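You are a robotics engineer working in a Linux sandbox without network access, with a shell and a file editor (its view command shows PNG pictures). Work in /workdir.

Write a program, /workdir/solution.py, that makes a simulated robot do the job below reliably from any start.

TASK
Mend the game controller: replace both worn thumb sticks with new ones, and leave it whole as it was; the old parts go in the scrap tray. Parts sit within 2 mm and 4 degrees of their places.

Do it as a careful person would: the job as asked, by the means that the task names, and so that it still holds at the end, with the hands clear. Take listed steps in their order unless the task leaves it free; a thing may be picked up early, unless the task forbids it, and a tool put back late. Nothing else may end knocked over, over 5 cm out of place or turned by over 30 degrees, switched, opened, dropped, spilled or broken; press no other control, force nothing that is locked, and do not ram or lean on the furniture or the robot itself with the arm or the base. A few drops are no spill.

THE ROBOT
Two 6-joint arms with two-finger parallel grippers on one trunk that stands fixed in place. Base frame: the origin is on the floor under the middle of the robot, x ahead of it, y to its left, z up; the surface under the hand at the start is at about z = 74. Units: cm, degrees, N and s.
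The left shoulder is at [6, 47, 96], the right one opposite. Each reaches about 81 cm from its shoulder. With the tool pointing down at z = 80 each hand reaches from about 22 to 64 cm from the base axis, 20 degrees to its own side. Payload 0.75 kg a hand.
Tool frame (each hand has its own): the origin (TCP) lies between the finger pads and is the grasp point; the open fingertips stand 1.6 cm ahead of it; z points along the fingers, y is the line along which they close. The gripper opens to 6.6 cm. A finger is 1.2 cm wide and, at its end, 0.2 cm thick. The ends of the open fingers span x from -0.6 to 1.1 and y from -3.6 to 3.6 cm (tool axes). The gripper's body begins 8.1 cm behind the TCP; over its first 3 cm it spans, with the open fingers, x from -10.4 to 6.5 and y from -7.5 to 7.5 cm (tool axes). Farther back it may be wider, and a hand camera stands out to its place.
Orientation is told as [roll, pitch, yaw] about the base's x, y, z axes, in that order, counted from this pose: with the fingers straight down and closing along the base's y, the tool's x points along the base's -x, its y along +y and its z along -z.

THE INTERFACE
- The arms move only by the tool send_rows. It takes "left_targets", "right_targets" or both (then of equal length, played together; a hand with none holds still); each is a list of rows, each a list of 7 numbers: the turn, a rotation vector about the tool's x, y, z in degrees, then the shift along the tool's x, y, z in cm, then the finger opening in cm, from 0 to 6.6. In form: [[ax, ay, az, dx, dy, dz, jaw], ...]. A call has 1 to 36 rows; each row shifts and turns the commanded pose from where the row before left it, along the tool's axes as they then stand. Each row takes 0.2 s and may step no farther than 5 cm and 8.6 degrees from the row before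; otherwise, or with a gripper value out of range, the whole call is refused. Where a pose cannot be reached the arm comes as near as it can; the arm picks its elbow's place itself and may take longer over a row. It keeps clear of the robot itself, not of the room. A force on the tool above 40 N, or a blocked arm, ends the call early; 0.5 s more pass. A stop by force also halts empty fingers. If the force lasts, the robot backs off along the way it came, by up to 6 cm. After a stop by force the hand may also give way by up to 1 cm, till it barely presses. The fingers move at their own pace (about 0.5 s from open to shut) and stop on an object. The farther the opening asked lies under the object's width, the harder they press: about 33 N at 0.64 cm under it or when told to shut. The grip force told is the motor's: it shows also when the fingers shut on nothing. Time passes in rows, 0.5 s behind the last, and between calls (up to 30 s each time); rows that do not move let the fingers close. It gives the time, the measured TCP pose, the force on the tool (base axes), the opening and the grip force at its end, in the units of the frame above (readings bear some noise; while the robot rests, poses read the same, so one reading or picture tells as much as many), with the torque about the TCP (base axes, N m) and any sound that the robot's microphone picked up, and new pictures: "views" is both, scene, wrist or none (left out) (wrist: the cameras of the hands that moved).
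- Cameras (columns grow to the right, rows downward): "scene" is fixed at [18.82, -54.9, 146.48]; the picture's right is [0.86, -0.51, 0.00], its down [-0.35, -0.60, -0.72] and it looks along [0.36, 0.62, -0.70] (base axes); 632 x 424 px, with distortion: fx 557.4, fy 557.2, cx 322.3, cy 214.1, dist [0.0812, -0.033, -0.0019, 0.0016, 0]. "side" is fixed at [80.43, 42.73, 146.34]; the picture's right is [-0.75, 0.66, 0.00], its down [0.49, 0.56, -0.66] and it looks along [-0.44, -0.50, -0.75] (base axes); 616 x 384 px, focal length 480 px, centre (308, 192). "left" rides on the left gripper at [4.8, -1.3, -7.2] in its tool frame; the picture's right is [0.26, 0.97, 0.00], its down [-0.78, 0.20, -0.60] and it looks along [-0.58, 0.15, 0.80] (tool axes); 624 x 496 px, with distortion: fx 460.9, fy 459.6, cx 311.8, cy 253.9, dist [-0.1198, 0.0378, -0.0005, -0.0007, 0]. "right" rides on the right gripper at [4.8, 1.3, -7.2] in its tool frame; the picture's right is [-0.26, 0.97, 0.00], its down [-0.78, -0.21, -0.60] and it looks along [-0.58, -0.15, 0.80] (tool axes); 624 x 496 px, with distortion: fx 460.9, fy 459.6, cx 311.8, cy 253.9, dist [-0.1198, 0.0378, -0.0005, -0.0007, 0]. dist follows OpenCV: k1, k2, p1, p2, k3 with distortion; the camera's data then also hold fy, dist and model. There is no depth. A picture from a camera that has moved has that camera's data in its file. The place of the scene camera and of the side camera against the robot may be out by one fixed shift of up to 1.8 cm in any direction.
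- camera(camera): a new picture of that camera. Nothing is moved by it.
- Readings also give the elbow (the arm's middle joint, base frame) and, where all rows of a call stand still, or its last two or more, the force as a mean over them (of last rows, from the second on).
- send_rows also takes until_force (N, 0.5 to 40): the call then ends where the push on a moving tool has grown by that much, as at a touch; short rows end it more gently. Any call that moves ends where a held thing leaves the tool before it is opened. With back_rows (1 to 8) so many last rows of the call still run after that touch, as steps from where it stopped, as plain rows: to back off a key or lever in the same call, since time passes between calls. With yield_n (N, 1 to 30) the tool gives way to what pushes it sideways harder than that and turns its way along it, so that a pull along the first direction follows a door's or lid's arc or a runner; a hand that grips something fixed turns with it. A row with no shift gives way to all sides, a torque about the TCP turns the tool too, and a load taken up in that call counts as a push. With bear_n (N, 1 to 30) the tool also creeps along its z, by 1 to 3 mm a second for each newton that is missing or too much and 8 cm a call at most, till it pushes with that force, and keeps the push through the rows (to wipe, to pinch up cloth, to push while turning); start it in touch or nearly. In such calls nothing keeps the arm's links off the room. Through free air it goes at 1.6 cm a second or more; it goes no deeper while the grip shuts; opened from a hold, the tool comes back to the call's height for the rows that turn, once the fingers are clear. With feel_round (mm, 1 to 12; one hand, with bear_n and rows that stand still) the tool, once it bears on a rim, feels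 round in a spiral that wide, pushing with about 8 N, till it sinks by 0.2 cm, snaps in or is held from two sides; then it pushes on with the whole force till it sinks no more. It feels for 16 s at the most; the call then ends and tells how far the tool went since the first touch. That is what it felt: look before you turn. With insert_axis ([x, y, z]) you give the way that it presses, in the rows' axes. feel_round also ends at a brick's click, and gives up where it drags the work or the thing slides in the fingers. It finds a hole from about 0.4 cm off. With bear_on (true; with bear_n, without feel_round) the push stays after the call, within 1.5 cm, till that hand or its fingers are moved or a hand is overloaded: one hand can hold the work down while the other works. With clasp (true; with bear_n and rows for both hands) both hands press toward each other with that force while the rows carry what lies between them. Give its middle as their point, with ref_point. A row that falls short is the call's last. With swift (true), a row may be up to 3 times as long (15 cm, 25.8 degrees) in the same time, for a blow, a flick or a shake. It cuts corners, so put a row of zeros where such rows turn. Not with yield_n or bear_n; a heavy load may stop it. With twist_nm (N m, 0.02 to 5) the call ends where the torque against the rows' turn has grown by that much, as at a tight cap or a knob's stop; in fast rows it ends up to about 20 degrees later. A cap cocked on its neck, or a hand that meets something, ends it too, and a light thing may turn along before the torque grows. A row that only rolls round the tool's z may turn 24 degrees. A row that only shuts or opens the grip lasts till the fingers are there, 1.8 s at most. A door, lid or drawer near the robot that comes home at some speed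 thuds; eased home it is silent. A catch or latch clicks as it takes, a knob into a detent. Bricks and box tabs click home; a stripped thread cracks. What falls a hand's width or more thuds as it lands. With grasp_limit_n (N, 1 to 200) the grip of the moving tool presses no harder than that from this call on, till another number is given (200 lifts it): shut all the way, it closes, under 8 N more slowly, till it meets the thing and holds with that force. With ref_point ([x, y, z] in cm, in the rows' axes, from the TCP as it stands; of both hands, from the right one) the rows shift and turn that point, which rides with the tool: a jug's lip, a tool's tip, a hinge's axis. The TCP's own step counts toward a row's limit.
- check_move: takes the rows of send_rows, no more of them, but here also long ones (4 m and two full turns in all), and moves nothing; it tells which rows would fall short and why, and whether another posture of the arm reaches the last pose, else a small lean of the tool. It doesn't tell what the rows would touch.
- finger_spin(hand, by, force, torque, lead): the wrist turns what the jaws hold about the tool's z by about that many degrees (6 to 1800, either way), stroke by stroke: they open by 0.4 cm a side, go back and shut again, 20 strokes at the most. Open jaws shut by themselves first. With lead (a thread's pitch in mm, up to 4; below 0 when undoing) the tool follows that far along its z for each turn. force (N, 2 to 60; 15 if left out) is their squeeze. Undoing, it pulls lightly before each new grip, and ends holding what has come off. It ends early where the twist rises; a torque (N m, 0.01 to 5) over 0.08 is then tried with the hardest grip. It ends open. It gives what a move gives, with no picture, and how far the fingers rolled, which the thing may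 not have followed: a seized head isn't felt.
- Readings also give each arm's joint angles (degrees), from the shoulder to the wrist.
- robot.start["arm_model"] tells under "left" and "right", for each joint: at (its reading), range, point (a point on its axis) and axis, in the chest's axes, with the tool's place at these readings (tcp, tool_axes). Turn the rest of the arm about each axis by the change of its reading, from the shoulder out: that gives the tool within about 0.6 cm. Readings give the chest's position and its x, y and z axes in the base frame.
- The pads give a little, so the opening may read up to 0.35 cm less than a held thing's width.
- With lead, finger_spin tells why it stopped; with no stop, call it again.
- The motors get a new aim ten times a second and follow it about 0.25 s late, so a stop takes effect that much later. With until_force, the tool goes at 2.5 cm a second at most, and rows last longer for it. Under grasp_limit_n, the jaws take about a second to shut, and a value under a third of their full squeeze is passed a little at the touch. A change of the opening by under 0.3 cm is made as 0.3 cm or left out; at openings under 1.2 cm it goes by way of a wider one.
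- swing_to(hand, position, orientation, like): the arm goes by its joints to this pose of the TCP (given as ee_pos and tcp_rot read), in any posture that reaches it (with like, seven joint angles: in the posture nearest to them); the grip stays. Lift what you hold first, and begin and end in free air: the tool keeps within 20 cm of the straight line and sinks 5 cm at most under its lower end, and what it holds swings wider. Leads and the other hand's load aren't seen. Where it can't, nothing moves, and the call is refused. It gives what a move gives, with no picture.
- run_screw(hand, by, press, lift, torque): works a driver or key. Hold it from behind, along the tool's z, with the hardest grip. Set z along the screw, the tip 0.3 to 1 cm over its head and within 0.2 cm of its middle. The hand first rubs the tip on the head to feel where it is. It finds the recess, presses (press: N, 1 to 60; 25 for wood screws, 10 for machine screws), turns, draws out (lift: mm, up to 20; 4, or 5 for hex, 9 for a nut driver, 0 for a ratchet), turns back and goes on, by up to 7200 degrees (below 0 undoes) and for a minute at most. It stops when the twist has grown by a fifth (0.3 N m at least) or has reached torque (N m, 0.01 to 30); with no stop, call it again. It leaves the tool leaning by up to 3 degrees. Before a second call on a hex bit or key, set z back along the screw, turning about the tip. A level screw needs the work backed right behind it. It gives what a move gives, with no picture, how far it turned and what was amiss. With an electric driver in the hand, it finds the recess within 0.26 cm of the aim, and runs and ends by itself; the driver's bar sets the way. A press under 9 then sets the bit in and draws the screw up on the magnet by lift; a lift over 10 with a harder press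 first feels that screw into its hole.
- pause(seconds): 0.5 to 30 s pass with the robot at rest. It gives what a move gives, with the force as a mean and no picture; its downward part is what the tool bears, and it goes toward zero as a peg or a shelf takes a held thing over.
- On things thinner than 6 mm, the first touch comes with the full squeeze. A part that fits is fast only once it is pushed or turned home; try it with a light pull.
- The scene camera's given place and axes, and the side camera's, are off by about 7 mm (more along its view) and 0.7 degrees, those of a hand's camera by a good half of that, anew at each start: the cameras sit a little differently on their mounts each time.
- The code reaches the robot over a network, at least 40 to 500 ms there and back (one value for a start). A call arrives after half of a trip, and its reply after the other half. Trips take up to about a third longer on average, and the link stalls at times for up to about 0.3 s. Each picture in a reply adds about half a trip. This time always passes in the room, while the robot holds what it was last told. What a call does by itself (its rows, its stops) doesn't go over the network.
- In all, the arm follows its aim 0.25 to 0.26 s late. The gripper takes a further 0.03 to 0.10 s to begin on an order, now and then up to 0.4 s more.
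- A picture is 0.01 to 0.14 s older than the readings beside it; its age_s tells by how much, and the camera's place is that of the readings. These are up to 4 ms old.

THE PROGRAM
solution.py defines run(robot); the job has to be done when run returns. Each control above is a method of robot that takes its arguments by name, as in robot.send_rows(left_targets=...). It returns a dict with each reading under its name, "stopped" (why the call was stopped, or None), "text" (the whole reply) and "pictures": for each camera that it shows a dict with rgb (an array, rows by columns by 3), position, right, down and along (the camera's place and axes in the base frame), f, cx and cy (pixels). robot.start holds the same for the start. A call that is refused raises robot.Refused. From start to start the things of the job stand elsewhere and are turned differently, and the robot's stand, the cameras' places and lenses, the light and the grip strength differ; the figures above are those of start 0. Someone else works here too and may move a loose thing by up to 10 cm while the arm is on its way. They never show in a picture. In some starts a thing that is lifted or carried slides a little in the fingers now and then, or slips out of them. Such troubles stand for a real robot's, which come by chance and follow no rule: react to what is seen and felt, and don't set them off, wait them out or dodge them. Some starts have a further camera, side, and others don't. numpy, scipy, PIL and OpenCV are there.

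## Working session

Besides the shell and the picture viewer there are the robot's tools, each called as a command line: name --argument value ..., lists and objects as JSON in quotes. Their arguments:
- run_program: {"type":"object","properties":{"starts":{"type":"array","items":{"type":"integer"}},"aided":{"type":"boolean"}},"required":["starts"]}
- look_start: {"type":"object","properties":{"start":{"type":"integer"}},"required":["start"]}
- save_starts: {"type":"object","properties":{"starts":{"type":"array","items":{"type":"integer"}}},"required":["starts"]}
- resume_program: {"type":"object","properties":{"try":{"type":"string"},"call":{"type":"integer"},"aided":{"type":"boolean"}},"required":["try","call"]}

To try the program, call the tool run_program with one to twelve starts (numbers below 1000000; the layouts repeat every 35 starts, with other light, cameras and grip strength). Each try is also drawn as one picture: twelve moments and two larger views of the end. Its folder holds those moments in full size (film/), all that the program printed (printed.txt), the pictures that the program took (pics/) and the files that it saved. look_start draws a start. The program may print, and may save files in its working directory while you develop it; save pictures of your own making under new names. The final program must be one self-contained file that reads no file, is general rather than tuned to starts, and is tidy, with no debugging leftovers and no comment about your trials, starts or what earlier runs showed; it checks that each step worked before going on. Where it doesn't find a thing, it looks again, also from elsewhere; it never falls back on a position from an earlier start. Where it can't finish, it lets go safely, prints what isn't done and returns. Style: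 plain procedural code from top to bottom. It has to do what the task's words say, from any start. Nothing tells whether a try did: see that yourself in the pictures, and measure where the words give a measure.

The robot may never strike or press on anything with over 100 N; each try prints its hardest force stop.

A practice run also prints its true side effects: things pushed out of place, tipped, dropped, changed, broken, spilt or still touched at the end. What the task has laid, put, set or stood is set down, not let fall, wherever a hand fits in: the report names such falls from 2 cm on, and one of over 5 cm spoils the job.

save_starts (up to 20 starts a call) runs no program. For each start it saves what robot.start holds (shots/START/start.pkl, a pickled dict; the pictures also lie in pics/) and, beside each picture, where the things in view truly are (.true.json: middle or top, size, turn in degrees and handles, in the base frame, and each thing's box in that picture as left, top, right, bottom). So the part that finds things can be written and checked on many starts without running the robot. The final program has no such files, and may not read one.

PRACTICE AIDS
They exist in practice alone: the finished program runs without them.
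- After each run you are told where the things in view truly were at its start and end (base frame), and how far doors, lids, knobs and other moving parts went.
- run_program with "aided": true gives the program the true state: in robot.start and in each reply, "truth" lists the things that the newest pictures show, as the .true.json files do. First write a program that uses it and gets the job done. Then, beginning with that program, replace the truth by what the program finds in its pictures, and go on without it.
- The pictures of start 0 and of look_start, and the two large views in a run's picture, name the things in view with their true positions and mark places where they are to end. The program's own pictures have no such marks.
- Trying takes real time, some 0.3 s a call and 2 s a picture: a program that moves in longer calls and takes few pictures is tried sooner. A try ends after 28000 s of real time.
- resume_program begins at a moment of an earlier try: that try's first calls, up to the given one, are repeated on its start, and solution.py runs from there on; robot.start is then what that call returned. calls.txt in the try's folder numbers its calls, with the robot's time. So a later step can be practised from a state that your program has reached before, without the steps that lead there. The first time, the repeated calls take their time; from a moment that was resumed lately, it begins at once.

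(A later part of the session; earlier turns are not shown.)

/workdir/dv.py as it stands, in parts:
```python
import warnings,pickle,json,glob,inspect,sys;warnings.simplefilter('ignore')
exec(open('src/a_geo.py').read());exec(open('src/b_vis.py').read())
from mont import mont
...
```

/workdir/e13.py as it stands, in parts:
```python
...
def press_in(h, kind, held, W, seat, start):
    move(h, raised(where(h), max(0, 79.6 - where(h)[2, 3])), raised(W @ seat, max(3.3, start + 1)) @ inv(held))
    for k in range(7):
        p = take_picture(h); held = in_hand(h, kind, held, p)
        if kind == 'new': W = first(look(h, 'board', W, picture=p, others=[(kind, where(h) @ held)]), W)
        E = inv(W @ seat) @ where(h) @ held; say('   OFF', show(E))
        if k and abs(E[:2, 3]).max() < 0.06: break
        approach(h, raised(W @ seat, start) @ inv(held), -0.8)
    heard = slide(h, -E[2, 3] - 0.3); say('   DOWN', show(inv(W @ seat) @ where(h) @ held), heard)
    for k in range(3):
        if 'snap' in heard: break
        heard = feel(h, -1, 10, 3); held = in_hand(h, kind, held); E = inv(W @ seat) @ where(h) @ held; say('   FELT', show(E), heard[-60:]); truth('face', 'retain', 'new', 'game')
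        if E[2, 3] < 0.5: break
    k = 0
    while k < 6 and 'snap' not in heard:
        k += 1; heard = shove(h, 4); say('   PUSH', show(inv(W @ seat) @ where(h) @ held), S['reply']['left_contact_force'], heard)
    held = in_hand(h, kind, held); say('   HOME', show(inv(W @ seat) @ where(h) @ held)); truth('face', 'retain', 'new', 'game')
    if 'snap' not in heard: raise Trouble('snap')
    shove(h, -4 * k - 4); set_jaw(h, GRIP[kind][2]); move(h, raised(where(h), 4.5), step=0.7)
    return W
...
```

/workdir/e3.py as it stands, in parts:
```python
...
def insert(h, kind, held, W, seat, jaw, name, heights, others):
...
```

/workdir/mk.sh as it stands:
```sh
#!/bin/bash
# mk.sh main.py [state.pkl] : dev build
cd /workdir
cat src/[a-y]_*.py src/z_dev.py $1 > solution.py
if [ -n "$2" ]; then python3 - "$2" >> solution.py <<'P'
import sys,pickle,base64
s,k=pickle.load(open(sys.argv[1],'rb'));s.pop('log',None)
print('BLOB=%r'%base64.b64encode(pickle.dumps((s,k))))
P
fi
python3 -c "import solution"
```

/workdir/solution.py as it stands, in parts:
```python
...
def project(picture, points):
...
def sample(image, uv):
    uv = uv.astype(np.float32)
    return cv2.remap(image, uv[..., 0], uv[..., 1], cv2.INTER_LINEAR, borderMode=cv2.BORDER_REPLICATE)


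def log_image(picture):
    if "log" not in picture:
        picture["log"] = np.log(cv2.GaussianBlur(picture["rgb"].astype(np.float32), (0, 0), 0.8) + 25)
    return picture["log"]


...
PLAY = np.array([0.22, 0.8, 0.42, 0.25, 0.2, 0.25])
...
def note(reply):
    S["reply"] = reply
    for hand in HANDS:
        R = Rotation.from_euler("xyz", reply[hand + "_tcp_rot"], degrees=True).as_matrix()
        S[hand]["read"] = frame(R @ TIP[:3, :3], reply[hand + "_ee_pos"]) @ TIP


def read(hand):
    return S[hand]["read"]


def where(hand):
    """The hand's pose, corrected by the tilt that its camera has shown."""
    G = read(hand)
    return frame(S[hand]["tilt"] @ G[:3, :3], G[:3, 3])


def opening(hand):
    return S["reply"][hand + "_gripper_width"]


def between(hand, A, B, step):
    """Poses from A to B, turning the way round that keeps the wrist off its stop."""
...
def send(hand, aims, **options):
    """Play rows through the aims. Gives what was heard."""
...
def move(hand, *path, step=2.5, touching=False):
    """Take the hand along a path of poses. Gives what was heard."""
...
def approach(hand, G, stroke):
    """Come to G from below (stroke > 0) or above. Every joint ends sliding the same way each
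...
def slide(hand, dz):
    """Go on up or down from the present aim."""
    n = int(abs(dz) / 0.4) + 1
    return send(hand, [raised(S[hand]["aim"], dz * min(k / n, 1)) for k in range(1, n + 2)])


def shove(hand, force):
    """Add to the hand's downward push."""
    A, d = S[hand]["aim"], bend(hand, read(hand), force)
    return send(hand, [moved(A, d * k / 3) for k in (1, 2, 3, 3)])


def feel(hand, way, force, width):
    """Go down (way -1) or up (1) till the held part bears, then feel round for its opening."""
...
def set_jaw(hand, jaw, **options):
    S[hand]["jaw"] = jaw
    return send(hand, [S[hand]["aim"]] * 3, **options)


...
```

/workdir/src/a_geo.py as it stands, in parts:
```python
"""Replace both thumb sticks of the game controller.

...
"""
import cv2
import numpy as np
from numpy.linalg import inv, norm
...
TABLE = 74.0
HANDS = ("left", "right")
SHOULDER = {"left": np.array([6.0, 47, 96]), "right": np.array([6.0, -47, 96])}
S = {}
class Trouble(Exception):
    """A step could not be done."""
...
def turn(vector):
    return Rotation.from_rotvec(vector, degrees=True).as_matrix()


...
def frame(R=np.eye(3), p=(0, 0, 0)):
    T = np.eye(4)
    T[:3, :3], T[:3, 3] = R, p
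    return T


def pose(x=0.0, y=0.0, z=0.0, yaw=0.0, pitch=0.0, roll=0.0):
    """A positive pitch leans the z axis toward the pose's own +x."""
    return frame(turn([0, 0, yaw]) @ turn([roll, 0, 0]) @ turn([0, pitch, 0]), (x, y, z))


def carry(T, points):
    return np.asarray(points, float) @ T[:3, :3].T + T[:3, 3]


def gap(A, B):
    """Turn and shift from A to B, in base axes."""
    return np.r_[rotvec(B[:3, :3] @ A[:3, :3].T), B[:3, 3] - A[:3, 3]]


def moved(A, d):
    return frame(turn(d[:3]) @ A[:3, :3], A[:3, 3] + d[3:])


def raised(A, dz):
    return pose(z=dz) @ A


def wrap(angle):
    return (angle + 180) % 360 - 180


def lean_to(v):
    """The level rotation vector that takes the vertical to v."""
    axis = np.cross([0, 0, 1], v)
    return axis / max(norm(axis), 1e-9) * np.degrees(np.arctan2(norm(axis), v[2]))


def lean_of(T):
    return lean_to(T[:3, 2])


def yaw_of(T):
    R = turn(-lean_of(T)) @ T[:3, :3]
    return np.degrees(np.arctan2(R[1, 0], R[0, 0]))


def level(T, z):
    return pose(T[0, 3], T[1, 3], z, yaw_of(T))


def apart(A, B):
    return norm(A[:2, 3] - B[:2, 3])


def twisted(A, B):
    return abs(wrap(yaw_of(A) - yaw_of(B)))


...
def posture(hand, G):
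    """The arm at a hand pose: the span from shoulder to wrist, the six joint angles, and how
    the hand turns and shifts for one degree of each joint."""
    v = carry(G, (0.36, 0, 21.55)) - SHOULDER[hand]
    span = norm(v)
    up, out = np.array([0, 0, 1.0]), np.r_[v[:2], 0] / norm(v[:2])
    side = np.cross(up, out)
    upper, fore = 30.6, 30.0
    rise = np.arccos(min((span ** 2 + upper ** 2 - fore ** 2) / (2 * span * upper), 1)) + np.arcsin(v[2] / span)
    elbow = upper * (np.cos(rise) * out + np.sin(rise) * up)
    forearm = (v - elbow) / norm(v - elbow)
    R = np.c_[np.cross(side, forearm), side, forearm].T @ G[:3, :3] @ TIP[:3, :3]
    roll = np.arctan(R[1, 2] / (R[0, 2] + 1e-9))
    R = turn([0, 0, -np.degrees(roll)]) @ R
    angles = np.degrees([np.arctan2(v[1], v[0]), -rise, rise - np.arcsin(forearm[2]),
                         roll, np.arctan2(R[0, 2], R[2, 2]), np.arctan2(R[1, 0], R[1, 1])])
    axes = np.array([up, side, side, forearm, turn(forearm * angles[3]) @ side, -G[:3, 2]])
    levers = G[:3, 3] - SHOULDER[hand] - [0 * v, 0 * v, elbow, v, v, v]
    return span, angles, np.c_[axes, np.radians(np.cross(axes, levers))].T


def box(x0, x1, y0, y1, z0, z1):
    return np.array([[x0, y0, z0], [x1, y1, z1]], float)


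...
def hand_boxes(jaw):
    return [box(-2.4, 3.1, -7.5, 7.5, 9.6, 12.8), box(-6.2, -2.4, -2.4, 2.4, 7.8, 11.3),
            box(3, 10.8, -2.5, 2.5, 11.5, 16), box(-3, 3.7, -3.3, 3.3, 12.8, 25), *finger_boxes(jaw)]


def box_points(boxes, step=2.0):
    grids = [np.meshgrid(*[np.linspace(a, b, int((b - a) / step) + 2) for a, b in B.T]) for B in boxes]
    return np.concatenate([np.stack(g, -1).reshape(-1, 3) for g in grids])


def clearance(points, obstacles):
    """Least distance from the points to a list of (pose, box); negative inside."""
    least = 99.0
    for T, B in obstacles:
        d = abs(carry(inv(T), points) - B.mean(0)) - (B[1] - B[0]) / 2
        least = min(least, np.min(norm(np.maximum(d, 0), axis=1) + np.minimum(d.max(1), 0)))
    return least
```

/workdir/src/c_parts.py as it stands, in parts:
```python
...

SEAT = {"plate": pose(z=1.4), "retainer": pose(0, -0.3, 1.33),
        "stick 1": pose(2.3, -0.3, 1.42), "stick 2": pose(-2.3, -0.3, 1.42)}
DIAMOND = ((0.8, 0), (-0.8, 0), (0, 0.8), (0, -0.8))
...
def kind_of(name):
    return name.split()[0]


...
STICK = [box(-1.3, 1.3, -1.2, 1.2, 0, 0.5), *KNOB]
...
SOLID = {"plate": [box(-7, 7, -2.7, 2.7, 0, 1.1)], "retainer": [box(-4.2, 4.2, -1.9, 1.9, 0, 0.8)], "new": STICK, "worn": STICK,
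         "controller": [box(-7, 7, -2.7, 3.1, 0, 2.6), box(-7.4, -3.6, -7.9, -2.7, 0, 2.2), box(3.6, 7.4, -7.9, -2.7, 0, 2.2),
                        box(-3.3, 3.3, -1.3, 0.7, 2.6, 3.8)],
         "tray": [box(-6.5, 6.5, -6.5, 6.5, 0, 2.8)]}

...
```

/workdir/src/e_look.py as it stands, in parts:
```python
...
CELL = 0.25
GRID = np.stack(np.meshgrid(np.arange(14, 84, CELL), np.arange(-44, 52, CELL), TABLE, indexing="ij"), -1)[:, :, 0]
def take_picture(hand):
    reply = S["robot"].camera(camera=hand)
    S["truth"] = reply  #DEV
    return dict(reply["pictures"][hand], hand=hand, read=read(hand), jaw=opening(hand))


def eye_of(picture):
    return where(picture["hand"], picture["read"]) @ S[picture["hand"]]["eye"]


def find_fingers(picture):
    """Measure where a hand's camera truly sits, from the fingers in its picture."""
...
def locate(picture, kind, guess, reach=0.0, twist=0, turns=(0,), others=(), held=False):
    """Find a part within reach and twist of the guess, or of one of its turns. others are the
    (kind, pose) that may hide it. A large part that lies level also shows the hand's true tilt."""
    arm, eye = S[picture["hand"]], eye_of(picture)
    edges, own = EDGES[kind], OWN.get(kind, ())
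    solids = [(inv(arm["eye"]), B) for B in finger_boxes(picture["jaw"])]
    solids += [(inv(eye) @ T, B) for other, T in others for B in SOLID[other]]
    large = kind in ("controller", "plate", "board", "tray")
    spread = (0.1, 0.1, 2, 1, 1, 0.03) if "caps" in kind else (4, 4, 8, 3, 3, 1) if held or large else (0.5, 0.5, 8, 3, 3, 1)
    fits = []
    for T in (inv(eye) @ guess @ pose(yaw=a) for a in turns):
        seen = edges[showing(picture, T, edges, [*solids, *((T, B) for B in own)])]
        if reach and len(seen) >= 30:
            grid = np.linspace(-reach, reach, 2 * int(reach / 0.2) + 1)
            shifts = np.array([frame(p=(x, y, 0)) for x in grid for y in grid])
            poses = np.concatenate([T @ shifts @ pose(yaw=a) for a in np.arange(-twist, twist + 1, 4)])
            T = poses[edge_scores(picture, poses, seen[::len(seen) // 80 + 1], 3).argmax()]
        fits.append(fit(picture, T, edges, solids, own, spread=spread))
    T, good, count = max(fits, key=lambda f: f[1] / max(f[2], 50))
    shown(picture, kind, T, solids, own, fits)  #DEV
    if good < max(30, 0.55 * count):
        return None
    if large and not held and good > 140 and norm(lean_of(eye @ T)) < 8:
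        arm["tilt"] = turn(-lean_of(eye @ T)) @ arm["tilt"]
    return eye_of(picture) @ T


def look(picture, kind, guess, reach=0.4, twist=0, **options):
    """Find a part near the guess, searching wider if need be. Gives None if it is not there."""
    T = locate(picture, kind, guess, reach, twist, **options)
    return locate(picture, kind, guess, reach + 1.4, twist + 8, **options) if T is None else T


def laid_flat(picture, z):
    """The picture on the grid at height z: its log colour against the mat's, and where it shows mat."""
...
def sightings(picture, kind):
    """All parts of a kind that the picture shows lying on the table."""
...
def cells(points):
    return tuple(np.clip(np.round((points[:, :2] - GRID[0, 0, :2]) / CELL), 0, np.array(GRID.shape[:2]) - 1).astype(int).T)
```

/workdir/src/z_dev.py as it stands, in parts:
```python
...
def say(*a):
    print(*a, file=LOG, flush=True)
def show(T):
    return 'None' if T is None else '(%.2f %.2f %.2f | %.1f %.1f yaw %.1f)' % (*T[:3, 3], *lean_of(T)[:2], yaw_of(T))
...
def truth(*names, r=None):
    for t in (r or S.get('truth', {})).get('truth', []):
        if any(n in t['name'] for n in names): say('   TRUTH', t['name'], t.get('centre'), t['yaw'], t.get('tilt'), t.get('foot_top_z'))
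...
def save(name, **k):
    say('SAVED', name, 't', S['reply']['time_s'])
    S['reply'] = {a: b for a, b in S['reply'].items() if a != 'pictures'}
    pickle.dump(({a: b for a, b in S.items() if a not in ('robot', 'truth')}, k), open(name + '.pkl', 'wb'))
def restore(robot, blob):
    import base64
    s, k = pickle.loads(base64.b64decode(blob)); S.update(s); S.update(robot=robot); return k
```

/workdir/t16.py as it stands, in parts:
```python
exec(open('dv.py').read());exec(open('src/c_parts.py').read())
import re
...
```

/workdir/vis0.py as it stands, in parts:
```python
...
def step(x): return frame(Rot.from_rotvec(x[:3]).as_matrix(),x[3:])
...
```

```bash
cd /workdir && python3 - <<'E'
import re
def sub(f,a,b):
    s=open(f).read(); assert a in s,(f,a); open(f,'w').write(s.replace(a,b))
sub('src/a_geo.py','roll = np.arctan(R[1, 2] / (R[0, 2] + 1e-9))','roll = np.arctan2(R[1, 2], R[0, 2])')
sub('src/a_geo.py','import cv2\n','from functools import cache\n\nimport cv2\n')
sub('src/a_geo.py','def clearance(','@cache\ndef hand_points(jaw):\n    return box_points(hand_boxes(jaw))\n\n\ndef clearance(')
sub('src/c_parts.py','''SEAT = {"plate": pose(z=1.4), "retainer": pose(0, -0.3, 1.33),
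        "stick 1": pose(2.3, -0.3, 1.42), "stick 2": pose(-2.3, -0.3, 1.42)}''','''SEAT = {"controller": pose(), "plate": pose(z=1.4), "retainer": pose(0, -0.3, 1.33),
        "worn 1": pose(2.3, -0.3, 1.42), "worn 2": pose(-2.3, -0.3, 1.42),
        "new 1": pose(2.3, -0.3, 1.42), "new 2": pose(-2.3, -0.3, 1.42)}
WORN, NEW = ("worn 1", "worn 2"), ("new 1", "new 2")''')
sub('src/c_parts.py','''"tray": [box(-6.5, 6.5, -6.5, 6.5, 0, 2.8)]}''','''"tray": [box(-6.5, 6.5, -6.5, 6.5, -1, 0), box(-6.5, -6.1, -6.5, 6.5, 0, 2.8), box(6.1, 6.5, -6.5, 6.5, 0, 2.8),
                  box(-6.5, 6.5, -6.5, -6.1, 0, 2.8), box(-6.5, 6.5, 6.1, 6.5, 0, 2.8)]}

# The fingertips' height on a part, the opening to come with, and the opening once it is gripped.
GRIP = {"controller": (0.6, 6.6, 5.7), "plate": (0.5, 6.6, 5.32), "retainer": (0.35, 5.0, 3.61),
        "new": (0.85, 3.2, 1.69), "worn": (0.85, 3.2, 1.69)}
HOLD = pose(5.7, -5, 1.0, 105, -40, 10)''')
sub('src/e_look.py','''        arm["tilt"] = turn(-lean_of(eye @ T)) @ arm["tilt"]''','''        arm["tilt"] = turn(-lean_of(eye @ T) * min(1, 22 / norm(T[:3, 3]))) @ arm["tilt"]''')
E
cat > src/f_plan.py <<'E'


# ---------------------------------------------------------------- planning
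# S["lying"] holds the poses of the things on the table, S["fitted"] the names of the parts in
# the controller, S["mat"] where the table has been seen free. An ease of zero or more is good.

REST = {"left": pose(30, 36, TABLE + 26, 90, 20), "right": pose(30, -36, TABLE + 26, -90, 20)}


def solids_of(name, T):
    return [(T, B) for B in SOLID[kind_of(name)]]


def solids(*without):
    return [solid for name, T in S["lying"].items() if name not in without for solid in solids_of(name, T)]


def holder(W):
    return [(W @ HOLD, B) for B in hand_boxes(3.0)]


def map_table(mat):
    """Keep how far each cell lies inside the mat, and how far ahead the table is free."""
    mat = mat.astype(np.uint8)
    for T, B in solids():
        corners = carry(T, [(B[i, 0] + 4 * i - 2, B[j, 1] + 4 * j - 2, 0) for i, j in ((0, 0), (0, 1), (1, 1), (1, 0))])
        cv2.fillConvexPoly(mat, np.int32(cells(corners)).T[:, ::-1].copy(), 1)
    mat = cv2.morphologyEx(mat, cv2.MORPH_CLOSE, np.ones((7, 7)))
    S["mat"] = cv2.distanceTransform(np.pad(mat, 1), cv2.DIST_L2, 5)[1:-1, 1:-1] * CELL
    far = np.max(GRID[..., 0] * (S["mat"] > 2), axis=0, initial=50)
    S["far"] = cv2.erode(far[None], np.ones((1, 25)))[0]


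def ease(hand, G, jaw, obstacles, reach=58):
    """The least margin of a hand pose: in reach, in the wrist's joints, to the obstacles, and to
    whatever stands leaning back beyond the free table."""
    span, angles, _ = posture(hand, G)
    least = min(reach - span, carry(G, (0, 0, 21.55))[0] - 17, (100 - abs(angles[3])) / 10,
                (angles[4] - 20) / 10, (118 - angles[4]) / 10, (160 - abs(angles[5])) / 10)
    if least < -2:
        return least
    points = carry(G, hand_points(jaw))
    ahead = np.min(S["far"][cells(points)[1]] + 0.5 * (points[:, 2] - TABLE) - points[:, 0])
    return min(least, ahead, clearance(points, obstacles) - 0.6)


def choose(options, score):
    """The first option that scores zero or more, else the best one. Gives it with its score."""
    best = None, -99
    for option in options:
        value = score(option)
        if value > best[1]:
            best = option, value
        if value >= 0:
            break
    return best


def free_spots(name, near, yaws, obstacles, hands=("left",)):
    """Poses within the hands' reach where a part has mat and room around it, the nearest first."""
    points = box_points(SOLID[kind_of(name)], 1.5)
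    places = GRID[::6, ::6, :2][S["mat"][::6, ::6] > 3]
    for hand in hands:
        places = places[norm(places - SHOULDER[hand][:2], axis=1) < 64]
    for x, y in places[np.argsort(norm(places - near[:2, 3], axis=1))]:
        for yaw in yaws:
            T = pose(x, y, near[2, 3], yaw)
            placed = carry(T, points)
            if S["mat"][cells(placed)].min() > 2 and clearance(placed, obstacles) > 2.5:
                yield T


def fitting_grip(name, twist=0):
    return pose(0, 0, GRIP[kind_of(name)][0], 180 + twist, 20)


def carrying_grips(name):
    z = GRIP[kind_of(name)][0]
    if name in WORN + NEW:
        return [pose(0, 0, z, yaw, pitch) for pitch in (20, 35) for yaw in range(0, 360, 30)]
    return [pose(0, 0, z, yaw, pitch) for pitch in (20, 35, 0, -20) for yaw in (180, 0)]


def carrying_ease(hand, name, grip, A, B, obstacles):
    """The ease of taking a part from A to B in one grip. Leaving a seat or coming to one counts as easy."""
    jaw = GRIP[kind_of(name)][1]
    least = ease(hand, B @ grip, jaw, obstacles)
    if least < -2:
        return least
    way = between(hand, raised(A @ grip, 4), raised(B @ grip, 4), 3)
    return min(least, 27 - len(way), ease(hand, A @ grip, jaw, obstacles), *(ease(hand, G, jaw, obstacles) for G in way[::3]))


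def plan_shift(name, spots):
    """A hand, a grip and one of the spots to carry a lying part to, and their ease."""
    T, around = S["lying"][name], solids(name)
    obstacles = {"left": around + (holder(S["lying"]["controller"]) if S["holding"] else []), "right": around}
    takes = [(hand, grip) for hand in HANDS for grip in carrying_grips(name)]
    values = np.array([ease(hand, T @ grip, GRIP[kind_of(name)][1], obstacles[hand]) for hand, grip in takes])
    takes = [take for take, value in zip(takes, values) if value >= min(0, values.max() - 0.3)]
    return choose(((hand, grip, spot) for spot in spots for hand, grip in takes),
                  lambda o: carrying_ease(o[0], name, o[1], T, o[2], obstacles[o[0]]) - min(0, values.max() - 0.3))


def plan_fitting(name, T, W):
    """A grip on a part at T and the seat to press it into, and their ease. A stick fits either way round."""
    turns = [(twist, flip) for twist in (0, -15, 15, -30) for flip in (0, 180)] if name in NEW else [(0, 0)]
    options = [(fitting_grip(name, twist + flip), SEAT[name] @ pose(yaw=flip)) for twist, flip in turns]
    obstacles = solids(name, "controller") + holder(W)
    return choose(options, lambda o: carrying_ease("left", name, o[0], T, W @ o[1], obstacles))


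def work_ease(W):
    """The ease of holding the controller at W and working on it."""
    obstacles = solids("controller", *NEW)
    return min(ease("right", W @ HOLD, 5.5, obstacles, 56), (19 - abs(wrap(yaw_of(W) + 99))) / 10,
               *(ease("left", W @ SEAT[name] @ fitting_grip(name), 6.6, obstacles, 54.5) for name in WORN))


def plan_work():
    """Where the controller is to lie for the work."""
    W = S["lying"]["controller"]
    spots = free_spots("controller", W, (-102, -110, -92), solids("controller", *NEW))
    return W if work_ease(W) >= 0 else choose(spots, lambda T: work_ease(T) - 0.5)[0]
E
cat > src/g_act.py <<'E'


# ---------------------------------------------------------------- finding things

SWEEP = {"left": [(44, 30), (44, 18), (44, 6), (44, -8), (58, -2), (60, 14), (60, 30), (32, 24), (32, 6)],
         "right": [(50, -6), (50, -20), (38, -16)]}


def viewpoint(hand, x, y):
    """A pose high over the table from which the hand's camera sees the place x, y beside the fingers."""
    side = 1 if hand == "left" else -1
    aim = np.array([x, y + 6 * side]) - SHOULDER[hand][:2]
    place = aim * min(1, 56 / norm(aim))
    return frame(turn(lean_to(np.r_[place - aim, 60])) @ pose(yaw=80 * side, pitch=32)[:3, :3],
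                 (*(SHOULDER[hand][:2] + place), TABLE + 28))


def view_from_above(hand, x, y):
    use(hand)
    travel(hand, viewpoint(hand, x, y), 6.6)
    return take_picture(hand)


def search(name):
    """Find a thing on the table: where it was last, then all over the mat."""
    kind, last = kind_of(name), S["lying"].get(name)
    views = [(hand, *place) for hand in (HANDS[::-1] if kind == "tray" else HANDS) for place in SWEEP[hand]]
    if last is not None:
        views.sort(key=lambda view: norm(last[:2, 3] - view[1:]) + 20 * (view[0] == "right" and S["holding"]))
        views.insert(0, (views[0][0], *last[:2, 3]))
    taken = [T for other, T in S["lying"].items() if other != name and kind_of(other) == kind]
    taken += [S["lying"]["controller"] @ SEAT[other] for other in S["fitted"] if kind_of(other) == kind != "controller"]
    for view in views:
        found = [T for T in sightings(view_from_above(*view), kind) if all(apart(T, other) > 3 for other in taken)]
        if found:
            T = found[0] if last is None else min(found, key=lambda T: apart(T, last))
            flipped = kind == "retainer" and twisted(T, last) > 90
            S["lying"][name] = level(T, TABLE) @ pose(yaw=180 * flipped)
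            return
    raise Trouble(f"the {name} was not found")


def survey():
    """Find the tray, the controller and the new sticks, and map the free mat."""
    search("tray")
    pictures = [view_from_above("left", *place) for place in SWEEP["left"][:7]]
    found = [(apart(T, eye_of(picture)), level(T, TABLE)) for picture in pictures for T in sightings(picture, "controller")]
    if found:
        S["lying"]["controller"] = min(found, key=lambda f: f[0])[1]
    else:
        search("controller")
    sticks = []
    for seen in sorted((sightings(picture, "new") for picture in pictures), key=len, reverse=True):
        sticks += [T for T in seen if all(apart(T, other) > 4.5 for other in sticks)]
    S["lying"].update(zip(NEW, (level(T, TABLE) for T in sticks)))
    for name in NEW[len(sticks):]:
        search(name)
    S["home"] = S["lying"]["controller"]
    map_table(np.any([laid_flat(picture, 0)[1] for picture in pictures], axis=0))
    dump(pictures)  #DEV


def see(picture, name, guess, reach=0.4, twist=0, hiding=()):
    """Where a part is, be it on the table or in the controller. Gives None if it is not near the guess."""
    kind, others = kind_of(name), list(hiding)
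    if name == "controller" or name in S["fitted"]:
        W = guess @ inv(SEAT[name])
        others += [(kind_of(other), W @ SEAT[other]) for other in S["fitted"] - {"plate", kind}]
        if kind != "retainer" and "plate" not in S["fitted"]:
            W = look(picture, "board", W, reach, twist, others=others)
            return None if W is None else W @ SEAT[name]
    return look(picture, kind, guess, reach, twist, others=others)


def find(hand, name, guess, reach=0.4, twist=0):
    """Look at a part that must be near the guess, and keep its place."""
    T = see(take_picture(hand), name, guess, reach, twist)
    if T is None:
        S["missed"] = "controller" if name in S["fitted"] else name
        raise Trouble(f"the {name} is not where it was")
    if name in S["fitted"]:
        S["lying"]["controller"] = T @ inv(SEAT[name])
    else:
        S["lying"][name] = T
    return T


# ---------------------------------------------------------------- handling things

def travel(hand, G, jaw):
    """Take the empty hand to G: straight across if there is room, else by way of the open air."""
    S[hand]["jaw"] = jaw
    ends = [raised(T, max(0, TABLE + 6.5 - T[2, 3])) for T in (where(hand), G)]
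    obstacles = solids() + (holder(S["lying"]["controller"]) if S["holding"] and hand == "left" else [])
    way = [ends[0], *between(hand, *ends, 3)]
    values = [ease(hand, T, jaw, obstacles, 60) for T in way]
    if min(values) < min(0, values[0], values[-1]) - 0.3 and min(T[2, 3] for T in ends) < TABLE + 24:
        reaches = [T[:2, 3] - SHOULDER[hand][:2] for T in ends]
        ends[1:1] = [frame(T[:3, :3], (*(SHOULDER[hand][:2] + v * min(1, 45 / norm(v))), TABLE + 26)) for T, v in zip(ends, reaches)]
    if "stopped" in move(hand, *ends, G, step=3.5):
        raise Trouble(f"the {hand} hand was stopped on its way")


def use(hand):
    """Clear the way for one hand."""
    other = HANDS[hand == "left"]
    if hand == "right" and S["holding"]:
        let_go()
    if not (other == "right" and S["holding"]) and apart(where(other), REST[other]) > 3:
        travel(other, REST[other], 6.6)


def hold():
    """The right hand grips a handle and presses the controller onto the table."""
    if S["holding"]:
        return
    use("right")
    W = S["lying"]["controller"]
    travel("right", W @ pose(5, -7, 10, 105, -15, 5), 5.5)
    W = find("right", "controller", W, 2.5, 8)
    for back in (4, 1.5):
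        move("right", W @ HOLD @ pose(z=back), step=1.5)
        W = find("right", "controller", W, 0.8)
    for _ in range(2):
        move("right", W @ HOLD, step=0.5)
    S["holding"] = True
    set_jaw("right", 0)
    if abs(opening("right") - 3.0) > 0.4:
        raise Trouble("the handle was not gripped")
    shove("right", 18)
    inspect(2.5)


def let_go():
    S["holding"] = False
    move("right", where("right"), touching=True)
    set_jaw("right", 5.5)
    move("right", where("right") @ pose(z=3), raised(where("right") @ pose(z=3), 4), step=1)


def inspect(reach=0.4):
    """Look at the controller from where the work on it is done."""
    W = S["lying"]["controller"]
    travel("left", W @ pose(0, 0, 6.5, 180, 20), S["left"]["jaw"])
    return find("left", "controller", W, reach, 8 if reach > 1 else 0)


def grasp(hand, name, grip):
    """Close on a part. Gives the part's pose in the hand."""
    _, jaw, width = GRIP[kind_of(name)]
    T = S["lying"]["controller"] @ SEAT[name] if name in S["fitted"] else S["lying"][name]
    travel(hand, raised(T @ grip, 5), jaw)
    T = find(hand, name, T, 1.6, 4)
    approach(hand, raised(T @ grip, 2), -1.5)
    T = find(hand, name, T)
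    for _ in range(4):
        approach(hand, T @ grip, -0.8)
        miss = gap(where(hand), T @ grip)
        if norm(miss[3:5]) < 0.17 and abs(miss[5]) < 0.15:
            break
    set_jaw(hand, 0)
    say("   GRASPED", name, _, opening(hand), show(inv(T) @ where(hand)))  #DEV
    if abs(opening(hand) - width) > 0.2:
        raise Trouble(f"the {name} was not gripped")
    S[hand]["load"] = name
    seen = see(take_picture(hand), name, T)
    return inv(where(hand)) @ (T if seen is None else seen)


def check_load(hand, held):
    """Make sure that the part is still between the fingers."""
    name = S[hand]["load"]
    if abs(opening(hand) - GRIP[kind_of(name)][2]) > 0.35:
        S[hand]["load"] = None
        if name not in S["fitted"]:
            S["lying"][name], S["missed"] = level(where(hand) @ held, TABLE), name
        raise Trouble(f"the {name} slipped out of the fingers")


def in_hand(picture, held):
    """Measure again how the part sits in the fingers."""
    hand = picture["hand"]
    check_load(hand, held)
    T = look(picture, kind_of(S[hand]["load"]), where(hand) @ held, 0, held=True)
    return held if T is None else inv(where(hand)) @ T


def carry_over(hand, held, target):
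    """Lift the held part, no higher than the things on its way need, and take it over the target."""
    name = S[hand]["load"]
    start, floor = where(hand) @ held, S["lying"].get(name, S["lying"]["controller"])[2, 3]
    points, obstacles = box_points(SOLID[kind_of(name)]), solids(name)
    for height in (1.5, 3.8, 4.8):
        ends = [raised(T, max(0, floor + height - T[2, 3])) @ inv(held) for T in (start, target)]
        if min(clearance(carry(G @ held, points), obstacles) for G in [ends[0], *between(hand, *ends, 1)]) > (2 if height < 2 else 0.8):
            break
    heard = move(hand, ends[0], step=0.8) + move(hand, ends[1], step=2)
    check_load(hand, held)
    if "stopped" in heard:
        raise Trouble(f"the {hand} hand was stopped while it carried the {name}")


def lower(hand):
    """Go down till the held part bears, then take the weight off it."""
    for _ in range(14):
        z = where(hand)[2, 3]
        slide(hand, -0.5)
        short = where(hand)[2, 3] - z + 0.5
        if short > 0.3:
            slide(hand, short)
            return


def release(hand):
    name, S[hand]["load"] = S[hand].get("load"), None
    set_jaw(hand, GRIP[kind_of(name)][1] if name else min(max(opening(hand) + 1.5, 3.2), 6.6))
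    move(hand, raised(where(hand), 4.5), step=0.8)


def set_down(hand, held, spot):
    """Put the held part on the spot below it, let go, and see that it lies there."""
    name = S[hand]["load"]
    held = in_hand(take_picture(hand), held)
    move(hand, raised(spot, 1.5) @ inv(held), raised(spot, 1.0) @ inv(held), step=0.5)
    check_load(hand, held)
    lower(hand)
    T = where(hand) @ held
    S["lying"][name] = level(T, T[2, 3])
    release(hand)
    find(hand, name, S["lying"][name])


def shift(name, spots):
    """Carry a lying part to the first of the spots that suits."""
    plan, value = plan_shift(name, spots)
    if plan is None:
        raise Trouble(f"there is no room for the {name}")
    hand, grip, spot = plan
    say("SHIFT", name, hand, show(grip), show(S["lying"][name]), "->", show(spot), value)  #DEV
    use(hand)
    held = grasp(hand, name, grip)
    spot = level(spot, S["lying"][name][2, 3])
    carry_over(hand, held, spot)
    set_down(hand, held, spot)
E
cat > src/h_job.py <<'E'


# ---------------------------------------------------------------- taking the controller apart

# How far a part rises from its seat before it meets the sticks' caps, and its room round them.
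GATE = {"plate": (0.97, 0.11), "retainer": (1.33, 0.06)}


def pop(held):
    """Pull a gripped part harder, a little at a time, till its catches let go."""
    start = where("left")
    heard = move("left", raised(start, 0.2), step=0.1, touching=True)
    for _ in range(16):
        check_load("left", held)
        if "pop" in heard or where("left")[2, 3] - start[2, 3] > 1.2:
            say("   POP", _, gap(start, where("left"))[3:], heard)  #DEV
            return
        heard = slide("left", 0.25)
    raise Trouble(f"the {S['left']['load']} does not come loose")


def stir(radius):
    """Circle the fingertips ever wider by turning the hand about its wrist."""
    aim = S["left"]["aim"]
    wrist = carry(aim, (0.36, 0, 21.55))
    turns = [turn(np.degrees((0.1 + radius * t) / 21.55) * np.array([np.cos(20 * t), np.sin(20 * t), 0])) for t in np.linspace(0, 1, 32)]
    send("left", [frame(R, wrist - R @ wrist) @ aim for R in turns] + [aim] * 2)


def cap_view(picture, T):
    x, y = np.mgrid[-1:1:60j, -1:1:60j]
    points = carry(inv(eye_of(picture)) @ T, np.stack([x, y, 0 * x + 2.39], -1))
    return sample(log_image(picture), project(picture, points)).mean(2)


def caps_stayed(before, after, W, lift):
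    """Whether both caps look as they did in their seats, rather than lifted with the part."""
    for name in WORN:
        pattern = cap_view(before, W @ SEAT[name])[12:-12, 12:-12]
        seated, lifted = (cv2.matchTemplate(cap_view(after, raised(W @ SEAT[name], dz)), pattern, cv2.TM_CCOEFF_NORMED).max()
                          for dz in (0, lift))
        say("   CAP", name, seated, lifted)  #DEV
        if lifted > seated:
            return False
    return True


def thread_up(name, held):
    """Lift the loosened plate or retainer past the caps, which only just fit its openings."""
    gate, room = GATE[name]
    W = S["lying"]["controller"]
    move("left", raised(W @ SEAT[name], 0.5) @ inv(held), step=0.3, touching=True)
    for attempt in range(20):
        before = take_picture("left")
        held = in_hand(before, held)
        seen = look(before, "caps on " + name, W, 0.2)
        W = W if seen is None else seen
        off = inv(W @ SEAT[name]) @ where("left") @ held
        say("   UP", attempt, show(off), seen is None)  #DEV
        if attempt and max(abs(off[0, 3]), abs(off[1, 3]) + 2.3 * abs(off[1, 0])) < room * (1 + attempt / 5):
            slide("left", gate + 0.5 - off[2, 3])
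            for radius in (0.2, 0.3):
                say("   TRY", show(inv(W @ SEAT[name]) @ where("left") @ held))  #DEV
                if (inv(W @ SEAT[name]) @ where("left") @ held)[2, 3] < gate + 0.2:
                    stir(radius)
            lift = (inv(W @ SEAT[name]) @ where("left") @ held)[2, 3] - gate
            if lift > 0.2:
                slide("left", 0.9 - lift)
                after = take_picture("left")
                lift = (inv(W @ SEAT[name]) @ where("left") @ held)[2, 3] - gate
                say("   PASS", lift); truth("worn", "game")  #DEV
                if lift > 0.5 and caps_stayed(before, after, W, lift):
                    slide("left", 3.0 - gate - lift)
                    return in_hand(take_picture("left"), held)
        approach("left", raised(W @ SEAT[name], gate - 0.22) @ inv(held), gate / 2)
    raise Trouble(f"the {name} does not pass the caps")


def take_off(name):
    """Pull a part off the controller and lay it on the mat."""
    if name not in S["fitted"]:
        return
    hold()
    W, grip = S["lying"]["controller"], fitting_grip(name)
    obstacles = solids("controller") + holder(W)
    near = W @ (pose(0, -14) if name in WORN else pose(-16, 0))
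    spots = free_spots(name, near, yaw_of(W) + np.array([0, -30, 15, -60, -85]), solids() + holder(W))
    spot, value = choose(spots, lambda T: carrying_ease("left", name, grip, W @ SEAT[name], T, obstacles))
    say("PARK", name, show(spot), value)  #DEV
    if spot is None:
        raise Trouble(f"there is no room for the {name}")
    held = grasp("left", name, grip)
    pop(held)
    if name in GATE:
        held = thread_up(name, held)
    S["fitted"].remove(name)
    carry_over("left", held, spot)
    set_down("left", held, spot)


# ---------------------------------------------------------------- putting it together

def lay_ready(name, W, kept):
    """See that a new stick is out of the way and lies so that the left hand can fit it."""
    T = S["lying"][name]
    if clearance(carry(T, box_points(STICK)), kept) < 2 or plan_fitting(name, T, W)[1] < 0:
        spots = free_spots(name, T, yaw_of(W) + np.array([0, 180, -30, 150]), solids(name) + kept)
        shift(name, (spot for spot in spots if plan_fitting(name, spot, W)[1] >= 0.5))


def press_in(name, held, seat):
    """Line the held part up over its seat, feel it in and press till it snaps."""
    W = S["lying"]["controller"]
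    hover = {"plate": 1.9, "retainer": 2.1, "new": 0.45}[kind_of(name)]
    for attempt in range(7):
        picture = take_picture("left")
        held = in_hand(picture, held)
        seen = None if name == "plate" else see(picture, "controller", W, hiding=[(kind_of(name), where("left") @ held)])
        W = W if seen is None else seen
        off = inv(W @ seat) @ where("left") @ held
        say("   OFF", show(off))  #DEV
        if attempt and abs(off[:2, 3]).max() < 0.06:
            break
        approach("left", raised(W @ seat, hover) @ inv(held), -0.8)
    S["lying"]["controller"] = W
    heard = slide("left", -off[2, 3] - 0.3)
    say("   DOWN", show(inv(W @ seat) @ where("left") @ held), heard)  #DEV
    for _ in range(3):
        if "snap" in heard:
            break
        heard = feel("left", -1, 10, 3)
        held = in_hand(take_picture("left"), held)
        off = inv(W @ seat) @ where("left") @ held
        say("   FELT", show(off), heard[-60:]); truth("face", "retain", "new", "game")  #DEV
        if off[2, 3] < 0.5:
            break
    pushes = 0
    while pushes < 6 and "snap" not in heard:
        pushes += 1
        heard = shove("left", 4)
        say("   PUSH", show(inv(W @ seat) @ where("left") @ held), S["reply"]["left_contact_force"], heard)  #DEV
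    held = in_hand(take_picture("left"), held); say("   HOME", show(inv(W @ seat) @ where("left") @ held)); truth("face", "retain", "new", "game")  #DEV
    shove("left", -4 * pushes - 4)
    return "snap" in heard


def put_on(name):
    """Fetch a part from the mat and snap it into the controller."""
    if name in S["fitted"]:
        return
    W = S["lying"]["controller"]
    if name in NEW:
        lay_ready(name, W, holder(W))
    hold()
    W = S["lying"]["controller"]
    (grip, seat), value = plan_fitting(name, S["lying"][name], W)
    say("FIT", name, show(grip), value)  #DEV
    held = grasp("left", name, grip)
    carry_over("left", held, W @ seat)
    for _ in range(3):
        if press_in(name, held, seat):
            break
    else:
        raise Trouble(f"the {name} does not snap in")
    S["fitted"].add(name)
    del S["lying"][name]
    release("left")
    inspect()


# ---------------------------------------------------------------- the job

def begin(robot):
    """Set up the state, and measure each hand's camera against its fingers."""
    S.update(robot=robot, left={}, right={}, lying={}, fitted={"plate", "retainer", *WORN}, holding=False,
             far=np.full(GRID.shape[1], 50.0))
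    note(robot.start)
    for hand in HANDS:
        arm = S[hand]
        arm.update(aim=read(hand), jaw=6.6, tilt=np.eye(3), side=np.zeros(6), sag=np.zeros(6), miss=np.zeros(6), play=PLAY)
    for hand in HANDS:
        S[hand]["eye"], quality = find_fingers(take_picture(hand))
        for place in SWEEP[hand][:3]:
            if quality < 0.7:
                S[hand]["eye"], quality = find_fingers(view_from_above(hand, *place))


def arrange():
    """Lay the new sticks ready, and the controller where both hands can get at it."""
    start, W = S["lying"]["controller"], plan_work()
    if W is None:
        raise Trouble("there is no room to work on the controller")
    say("WORK", show(start), "->", show(W), work_ease(W))  #DEV
    way = [moved(start, t * gap(start, W)) for t in np.linspace(0, 1, 5)]
    for name in NEW:
        lay_ready(name, W, holder(W) + [solid for T in way for solid in solids_of("controller", T)])
    if W is not start:
        shift("controller", [W])


def tray_spots():
    tray = S["lying"]["tray"]
    for x, y in ((2.4, 2.4), (-2.4, -2.4), (2.4, -2.4), (-2.4, 2.4)):
        if all(apart(tray @ pose(x, y), S["lying"][name]) > 4 for name in WORN):
            yield from (level(tray @ pose(x, y, 0, yaw), tray[2, 3] + 0.4) for yaw in range(0, 360, 45))


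def in_tray(name):
    return abs((inv(S["lying"]["tray"]) @ S["lying"][name])[:2, 3]).max() < 5.5


def scrap(name):
    """Set a worn stick down in the tray, handing it on across the mat if need be."""
    if in_tray(name):
        return
    if plan_shift(name, tray_spots())[1] < 0:
        shift(name, free_spots(name, pose(38, 0, TABLE), range(0, 360, 90), solids(name), HANDS))
    (hand, grip, spot), value = plan_shift(name, tray_spots())
    say("SCRAP", name, hand, show(grip), show(spot), value)  #DEV
    use(hand)
    tray = S["lying"]["tray"]
    held = grasp(hand, name, grip)
    carry_over(hand, held, spot)
    seen = find(hand, "tray", tray, 2.5, 4)
    spot = level(seen @ inv(tray) @ spot, seen[2, 3] + 0.4)
    carry_over(hand, held, spot)
    set_down(hand, held, spot)


def put_back():
    """Lay the controller where it was found."""
    if S["holding"]:
        let_go()
    W = S["lying"]["controller"]
    if apart(W, S["home"]) > 2.5 or twisted(W, S["home"]) > 15:
        shift("controller", [S["home"]])


def recover():
    """After a mishap: set down what a hand still holds, let go, and look for what was missed."""
    for hand in HANDS:
        if S[hand].get("load"):
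            lower(hand)
        if (hand == "left" or not S["holding"]) and where(hand)[2, 3] < TABLE + 8:
            release(hand)
    if "missed" in S:
        search(S.pop("missed"))


STEPS = [("find the parts", survey), ("make room for the work", arrange),
         *((f"take the {name} off", take_off, name) for name in ("plate", "retainer", *WORN)),
         *((f"put the {name} on", put_on, name) for name in (*NEW, "retainer", "plate")),
         *((f"put the {name} in the tray", scrap, name) for name in WORN), ("put the controller back", put_back)]
E
cat > main.py <<'E'


def attempt(step, *arguments):
    for _ in range(4):
        try:
            step(*arguments)
            return True
        except Trouble as trouble:
            print(trouble); say("TROUBLE", trouble); take_picture("left"); truth("")
            recover()
    return False


def run(robot):
    if "BLOB" in globals():
        first = restore(robot, BLOB)["next"]
    else:
        begin(robot); first = 0
    count(robot)
    for k, (words, *step) in list(enumerate(STEPS))[first:LAST]:
        say("=====", k, words)
        if not attempt(*step):
            print("Not done:", words)
            break
        save("s%d" % (k + 1), next=k + 1)
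    if S["holding"]:
        let_go()
    for hand in HANDS:
        travel(hand, REST[hand], 6.6)
LAST = 99
E
cat >> src/z_dev.py <<'E'
def count(robot): pass
def dump(pictures):
    for n, T in S['lying'].items(): say('LYING', n, show(T))
    pickle.dump([{k: v for k, v in p.items() if k != 'log'} for p in pictures], open('survey.pkl', 'wb'))
E
sed -i 's/^LAST = 99/LAST = 1/' main.py && ./mk.sh main.py && python3 - <<'E'
import solution as s
from solution import *
for h in HANDS:
    for v in SWEEP[h]+[(70,30),(60,-22) if h=='right' else (30,37)]:
        G=viewpoint(h,*v);sp,a,_=posture(h,G);print(h,v,show(G),sp.round(1),a.round(),(carry(G,hand_points(6.6))[:,2].min()-74).round(1))
    print(posture(h,REST[h])[:2])
E
```

```text
left (44, 30) (44.00 36.00 102.00 | -31.5 5.6 yaw 80.0) 46.7 [  1. -70.  79. -31.  88. -76.] 27.6
left (44, 18) (44.00 24.00 102.00 | -31.5 5.6 yaw 80.0) 48.1 [-16. -67.  75. -32.  80. -91.] 27.6
left (44, 6) (44.00 12.00 102.00 | -31.5 5.6 yaw 80.0) 52.3 [ -30.  -57.   61.  -31.   77. -106.] 27.6
left (44, -8) (40.32 2.75 102.00 | -36.0 2.5 yaw 78.8) 52.6 [ -42.  -56.   60.  -31.   66. -112.] 27.3
left (58, -2) (49.16 11.31 102.00 | -38.4 -1.7 yaw 77.3) 53.1 [-27. -54.  58. -35.  69. -97.] 27.0
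left (60, 14) (56.09 21.96 102.00 | -33.3 2.3 yaw 78.9) 57.7 [-14. -42.  36. -33.  90. -95.] 27.4
left (60, 30) (60.00 36.00 102.00 | -31.5 5.6 yaw 80.0) 61.0 [  1. -23.   0. -35. 115. -94.] 27.6
left (32, 24) (32.00 30.00 102.00 | -31.5 5.6 yaw 80.0) 37.4 [-11. -91. 104. -33.  79. -84.] 27.6
left (32, 6) (32.00 12.00 102.00 | -31.5 5.6 yaw 80.0) 43.8 [ -40.  -77.   88.  -30.   65. -110.] 27.6
left (70, 30) (61.19 37.51 102.00 | -32.9 -1.9 yaw 77.6) 59.7 [  3. -34.  20. -34. 101. -82.] 27.1
left (30, 37) (30.00 43.00 102.00 | -31.5 5.6 yaw 80.0) 36.3 [ 16. -94. 107. -28.  93. -61.] 27.6
(np.float64(34.1899981617927), array([ -7.81, -99.71, 111.32, -20.4 ,  76.44, -93.32]))
right (50, -6) (49.83 -12.14 102.00 | 31.6 5.4 yaw -79.9) 56.7 [ 27. -45.  41.  31.  85. 107.] 27.6
right (50, -20) (50.00 -26.00 102.00 | 31.5 5.6 yaw -80.0) 52.8 [ 12. -56.  59.  32.  87.  90.] 27.6
right (38, -16) (38.00 -22.00 102.00 | 31.5 5.6 yaw -80.0) 43.8 [ 22. -77.  87.  33.  75.  94.] 27.6
right (70, 30) (43.49 -5.40 102.00 | 56.7 -12.6 yaw -71.8) 44.5 [ 35. -65.  86.  64.  39.  65.] 25.1
right (60, -22) (58.83 -28.41 102.00 | 31.9 4.6 yaw -79.7) 60.0 [  7. -32.  16.  33. 103.  95.] 27.5
(np.float64(34.1899981617927), array([  7.81, -99.71, 111.32,  20.4 ,  76.44,  93.32]))
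```

```bash
cd /workdir && python3 - <<'E'
def sub(f,a,b):
    s=open(f).read(); assert a in s,(f,a); open(f,'w').write(s.replace(a,b))
sub('src/f_plan.py','pose(30, 36, TABLE + 26, 90, 20), "right": pose(30, -36, TABLE + 26, -90, 20)','pose(34, 35, TABLE + 25, 80, 20), "right": pose(34, -35, TABLE + 25, -80, 20)')
sub('src/f_plan.py','''(100 - abs(angles[3])) / 10,
                (angles[4] - 20) / 10, (118 - angles[4]) / 10, (160 - abs(angles[5])) / 10)''','''
                np.min(np.minimum(angles - JOINTS[0], JOINTS[1] - angles)) / 10)''')
sub('src/f_plan.py','''least = min(reach - span, carry(G, (0, 0, 21.55))[0] - 17, 
                np.min(np.minimum(angles - JOINTS[0], JOINTS[1] - angles)) / 10)''','''least = min(reach - span, carry(G, (0, 0, 21.55))[0] - 17, *(angles - JOINTS[0]) / 10, *(JOINTS[1] - angles) / 10)''')
sub('src/f_plan.py','\n\n\ndef solids_of','\nJOINTS = np.array([[-170, -100, -30, -100, 20, -160], [170, 65, 170, 100, 118, 160]])\n\n\ndef solids_of')
sub('src/g_act.py','min(1, 56 / norm(aim))','min(1, 53 / norm(aim))')
E
sed -i 's/^LAST = 1/LAST = 99/' main.py && ./mk.sh main.py
```

```text
(no output)
```

run_program --starts '[1]' --aided true

```text
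start 1: the program ran to its end; ended at 604 s after 335 calls; force stops 0; side effects: none; picture: runs/027_start1/film.png
truly, at the start (base frame, cm): game controller middle [37.7, 6.8, 75.1], turned -104.0 degrees; new thumb stick middle [48.6, 10.4, 75.3], turned 78.0 degrees; new thumb stick middle [51.2, 18.1, 75.3], turned -68.0 degrees; stick retainer middle [39.8, 6.3, 75.7], turned -104.0 degrees; controller faceplate middle [40.1, 6.2, 76.1], turned -104.0 degrees; worn thumb stick middle [40.3, 8.5, 76.6], turned -104.0 degrees; worn thumb stick middle [39.2, 4.1, 76.6], turned -104.0 degrees; scrap top [48.8, -12.0, 74.4], turned -90.0 degrees; scrap tray middle [48.8, -12.0, 75.4], turned -90.0 degrees; cloth tray middle [41.8, -35.0, 75.1], turned -90.0 degrees; flat battery middle [41.8, 51.0, 75.4], turned -90.0 degrees; phone frame middle [32.6, 51.0, 75.4], turned -90.0 degrees; large parts rest middle [41.8, 51.0, 74.9], turned -90.0 degrees; phone back shell middle [51.0, 51.0, 75.5], turned -90.0 degrees; controller leaflet middle [70.4, 8.6, 87.3], turned -87.0 degrees
truly, at the end (base frame, cm): game controller middle [38.1, 8.2, 75.1], turned -100.0 degrees; new thumb stick middle [40.6, 10.1, 76.6], turned 81.0 degrees; new thumb stick middle [39.8, 5.5, 76.6], turned -99.0 degrees; stick retainer middle [40.2, 7.8, 75.7], turned -99.0 degrees; controller faceplate middle [40.5, 7.7, 76.1], turned -100.0 degrees; worn thumb stick middle [51.7, -14.0, 75.7], turned -90.0 degrees; worn thumb stick middle [47.2, -8.6, 75.7], turned -135.0 degrees; scrap top [48.8, -12.0, 74.4], turned -90.0 degrees; cloth tray middle [41.8, -35.0, 75.1], turned -90.0 degrees; phone frame middle [32.6, 51.0, 75.4], turned -90.0 degrees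; flat battery middle [41.8, 51.0, 75.4], turned -90.0 degrees; large parts rest middle [41.8, 51.0, 74.9], turned -90.0 degrees; phone back shell middle [51.0, 51.0, 75.5], turned -90.0 degrees; scrap tray middle [48.8, -12.0, 75.4], turned -90.0 degrees
the worn 1 was not gripped
```

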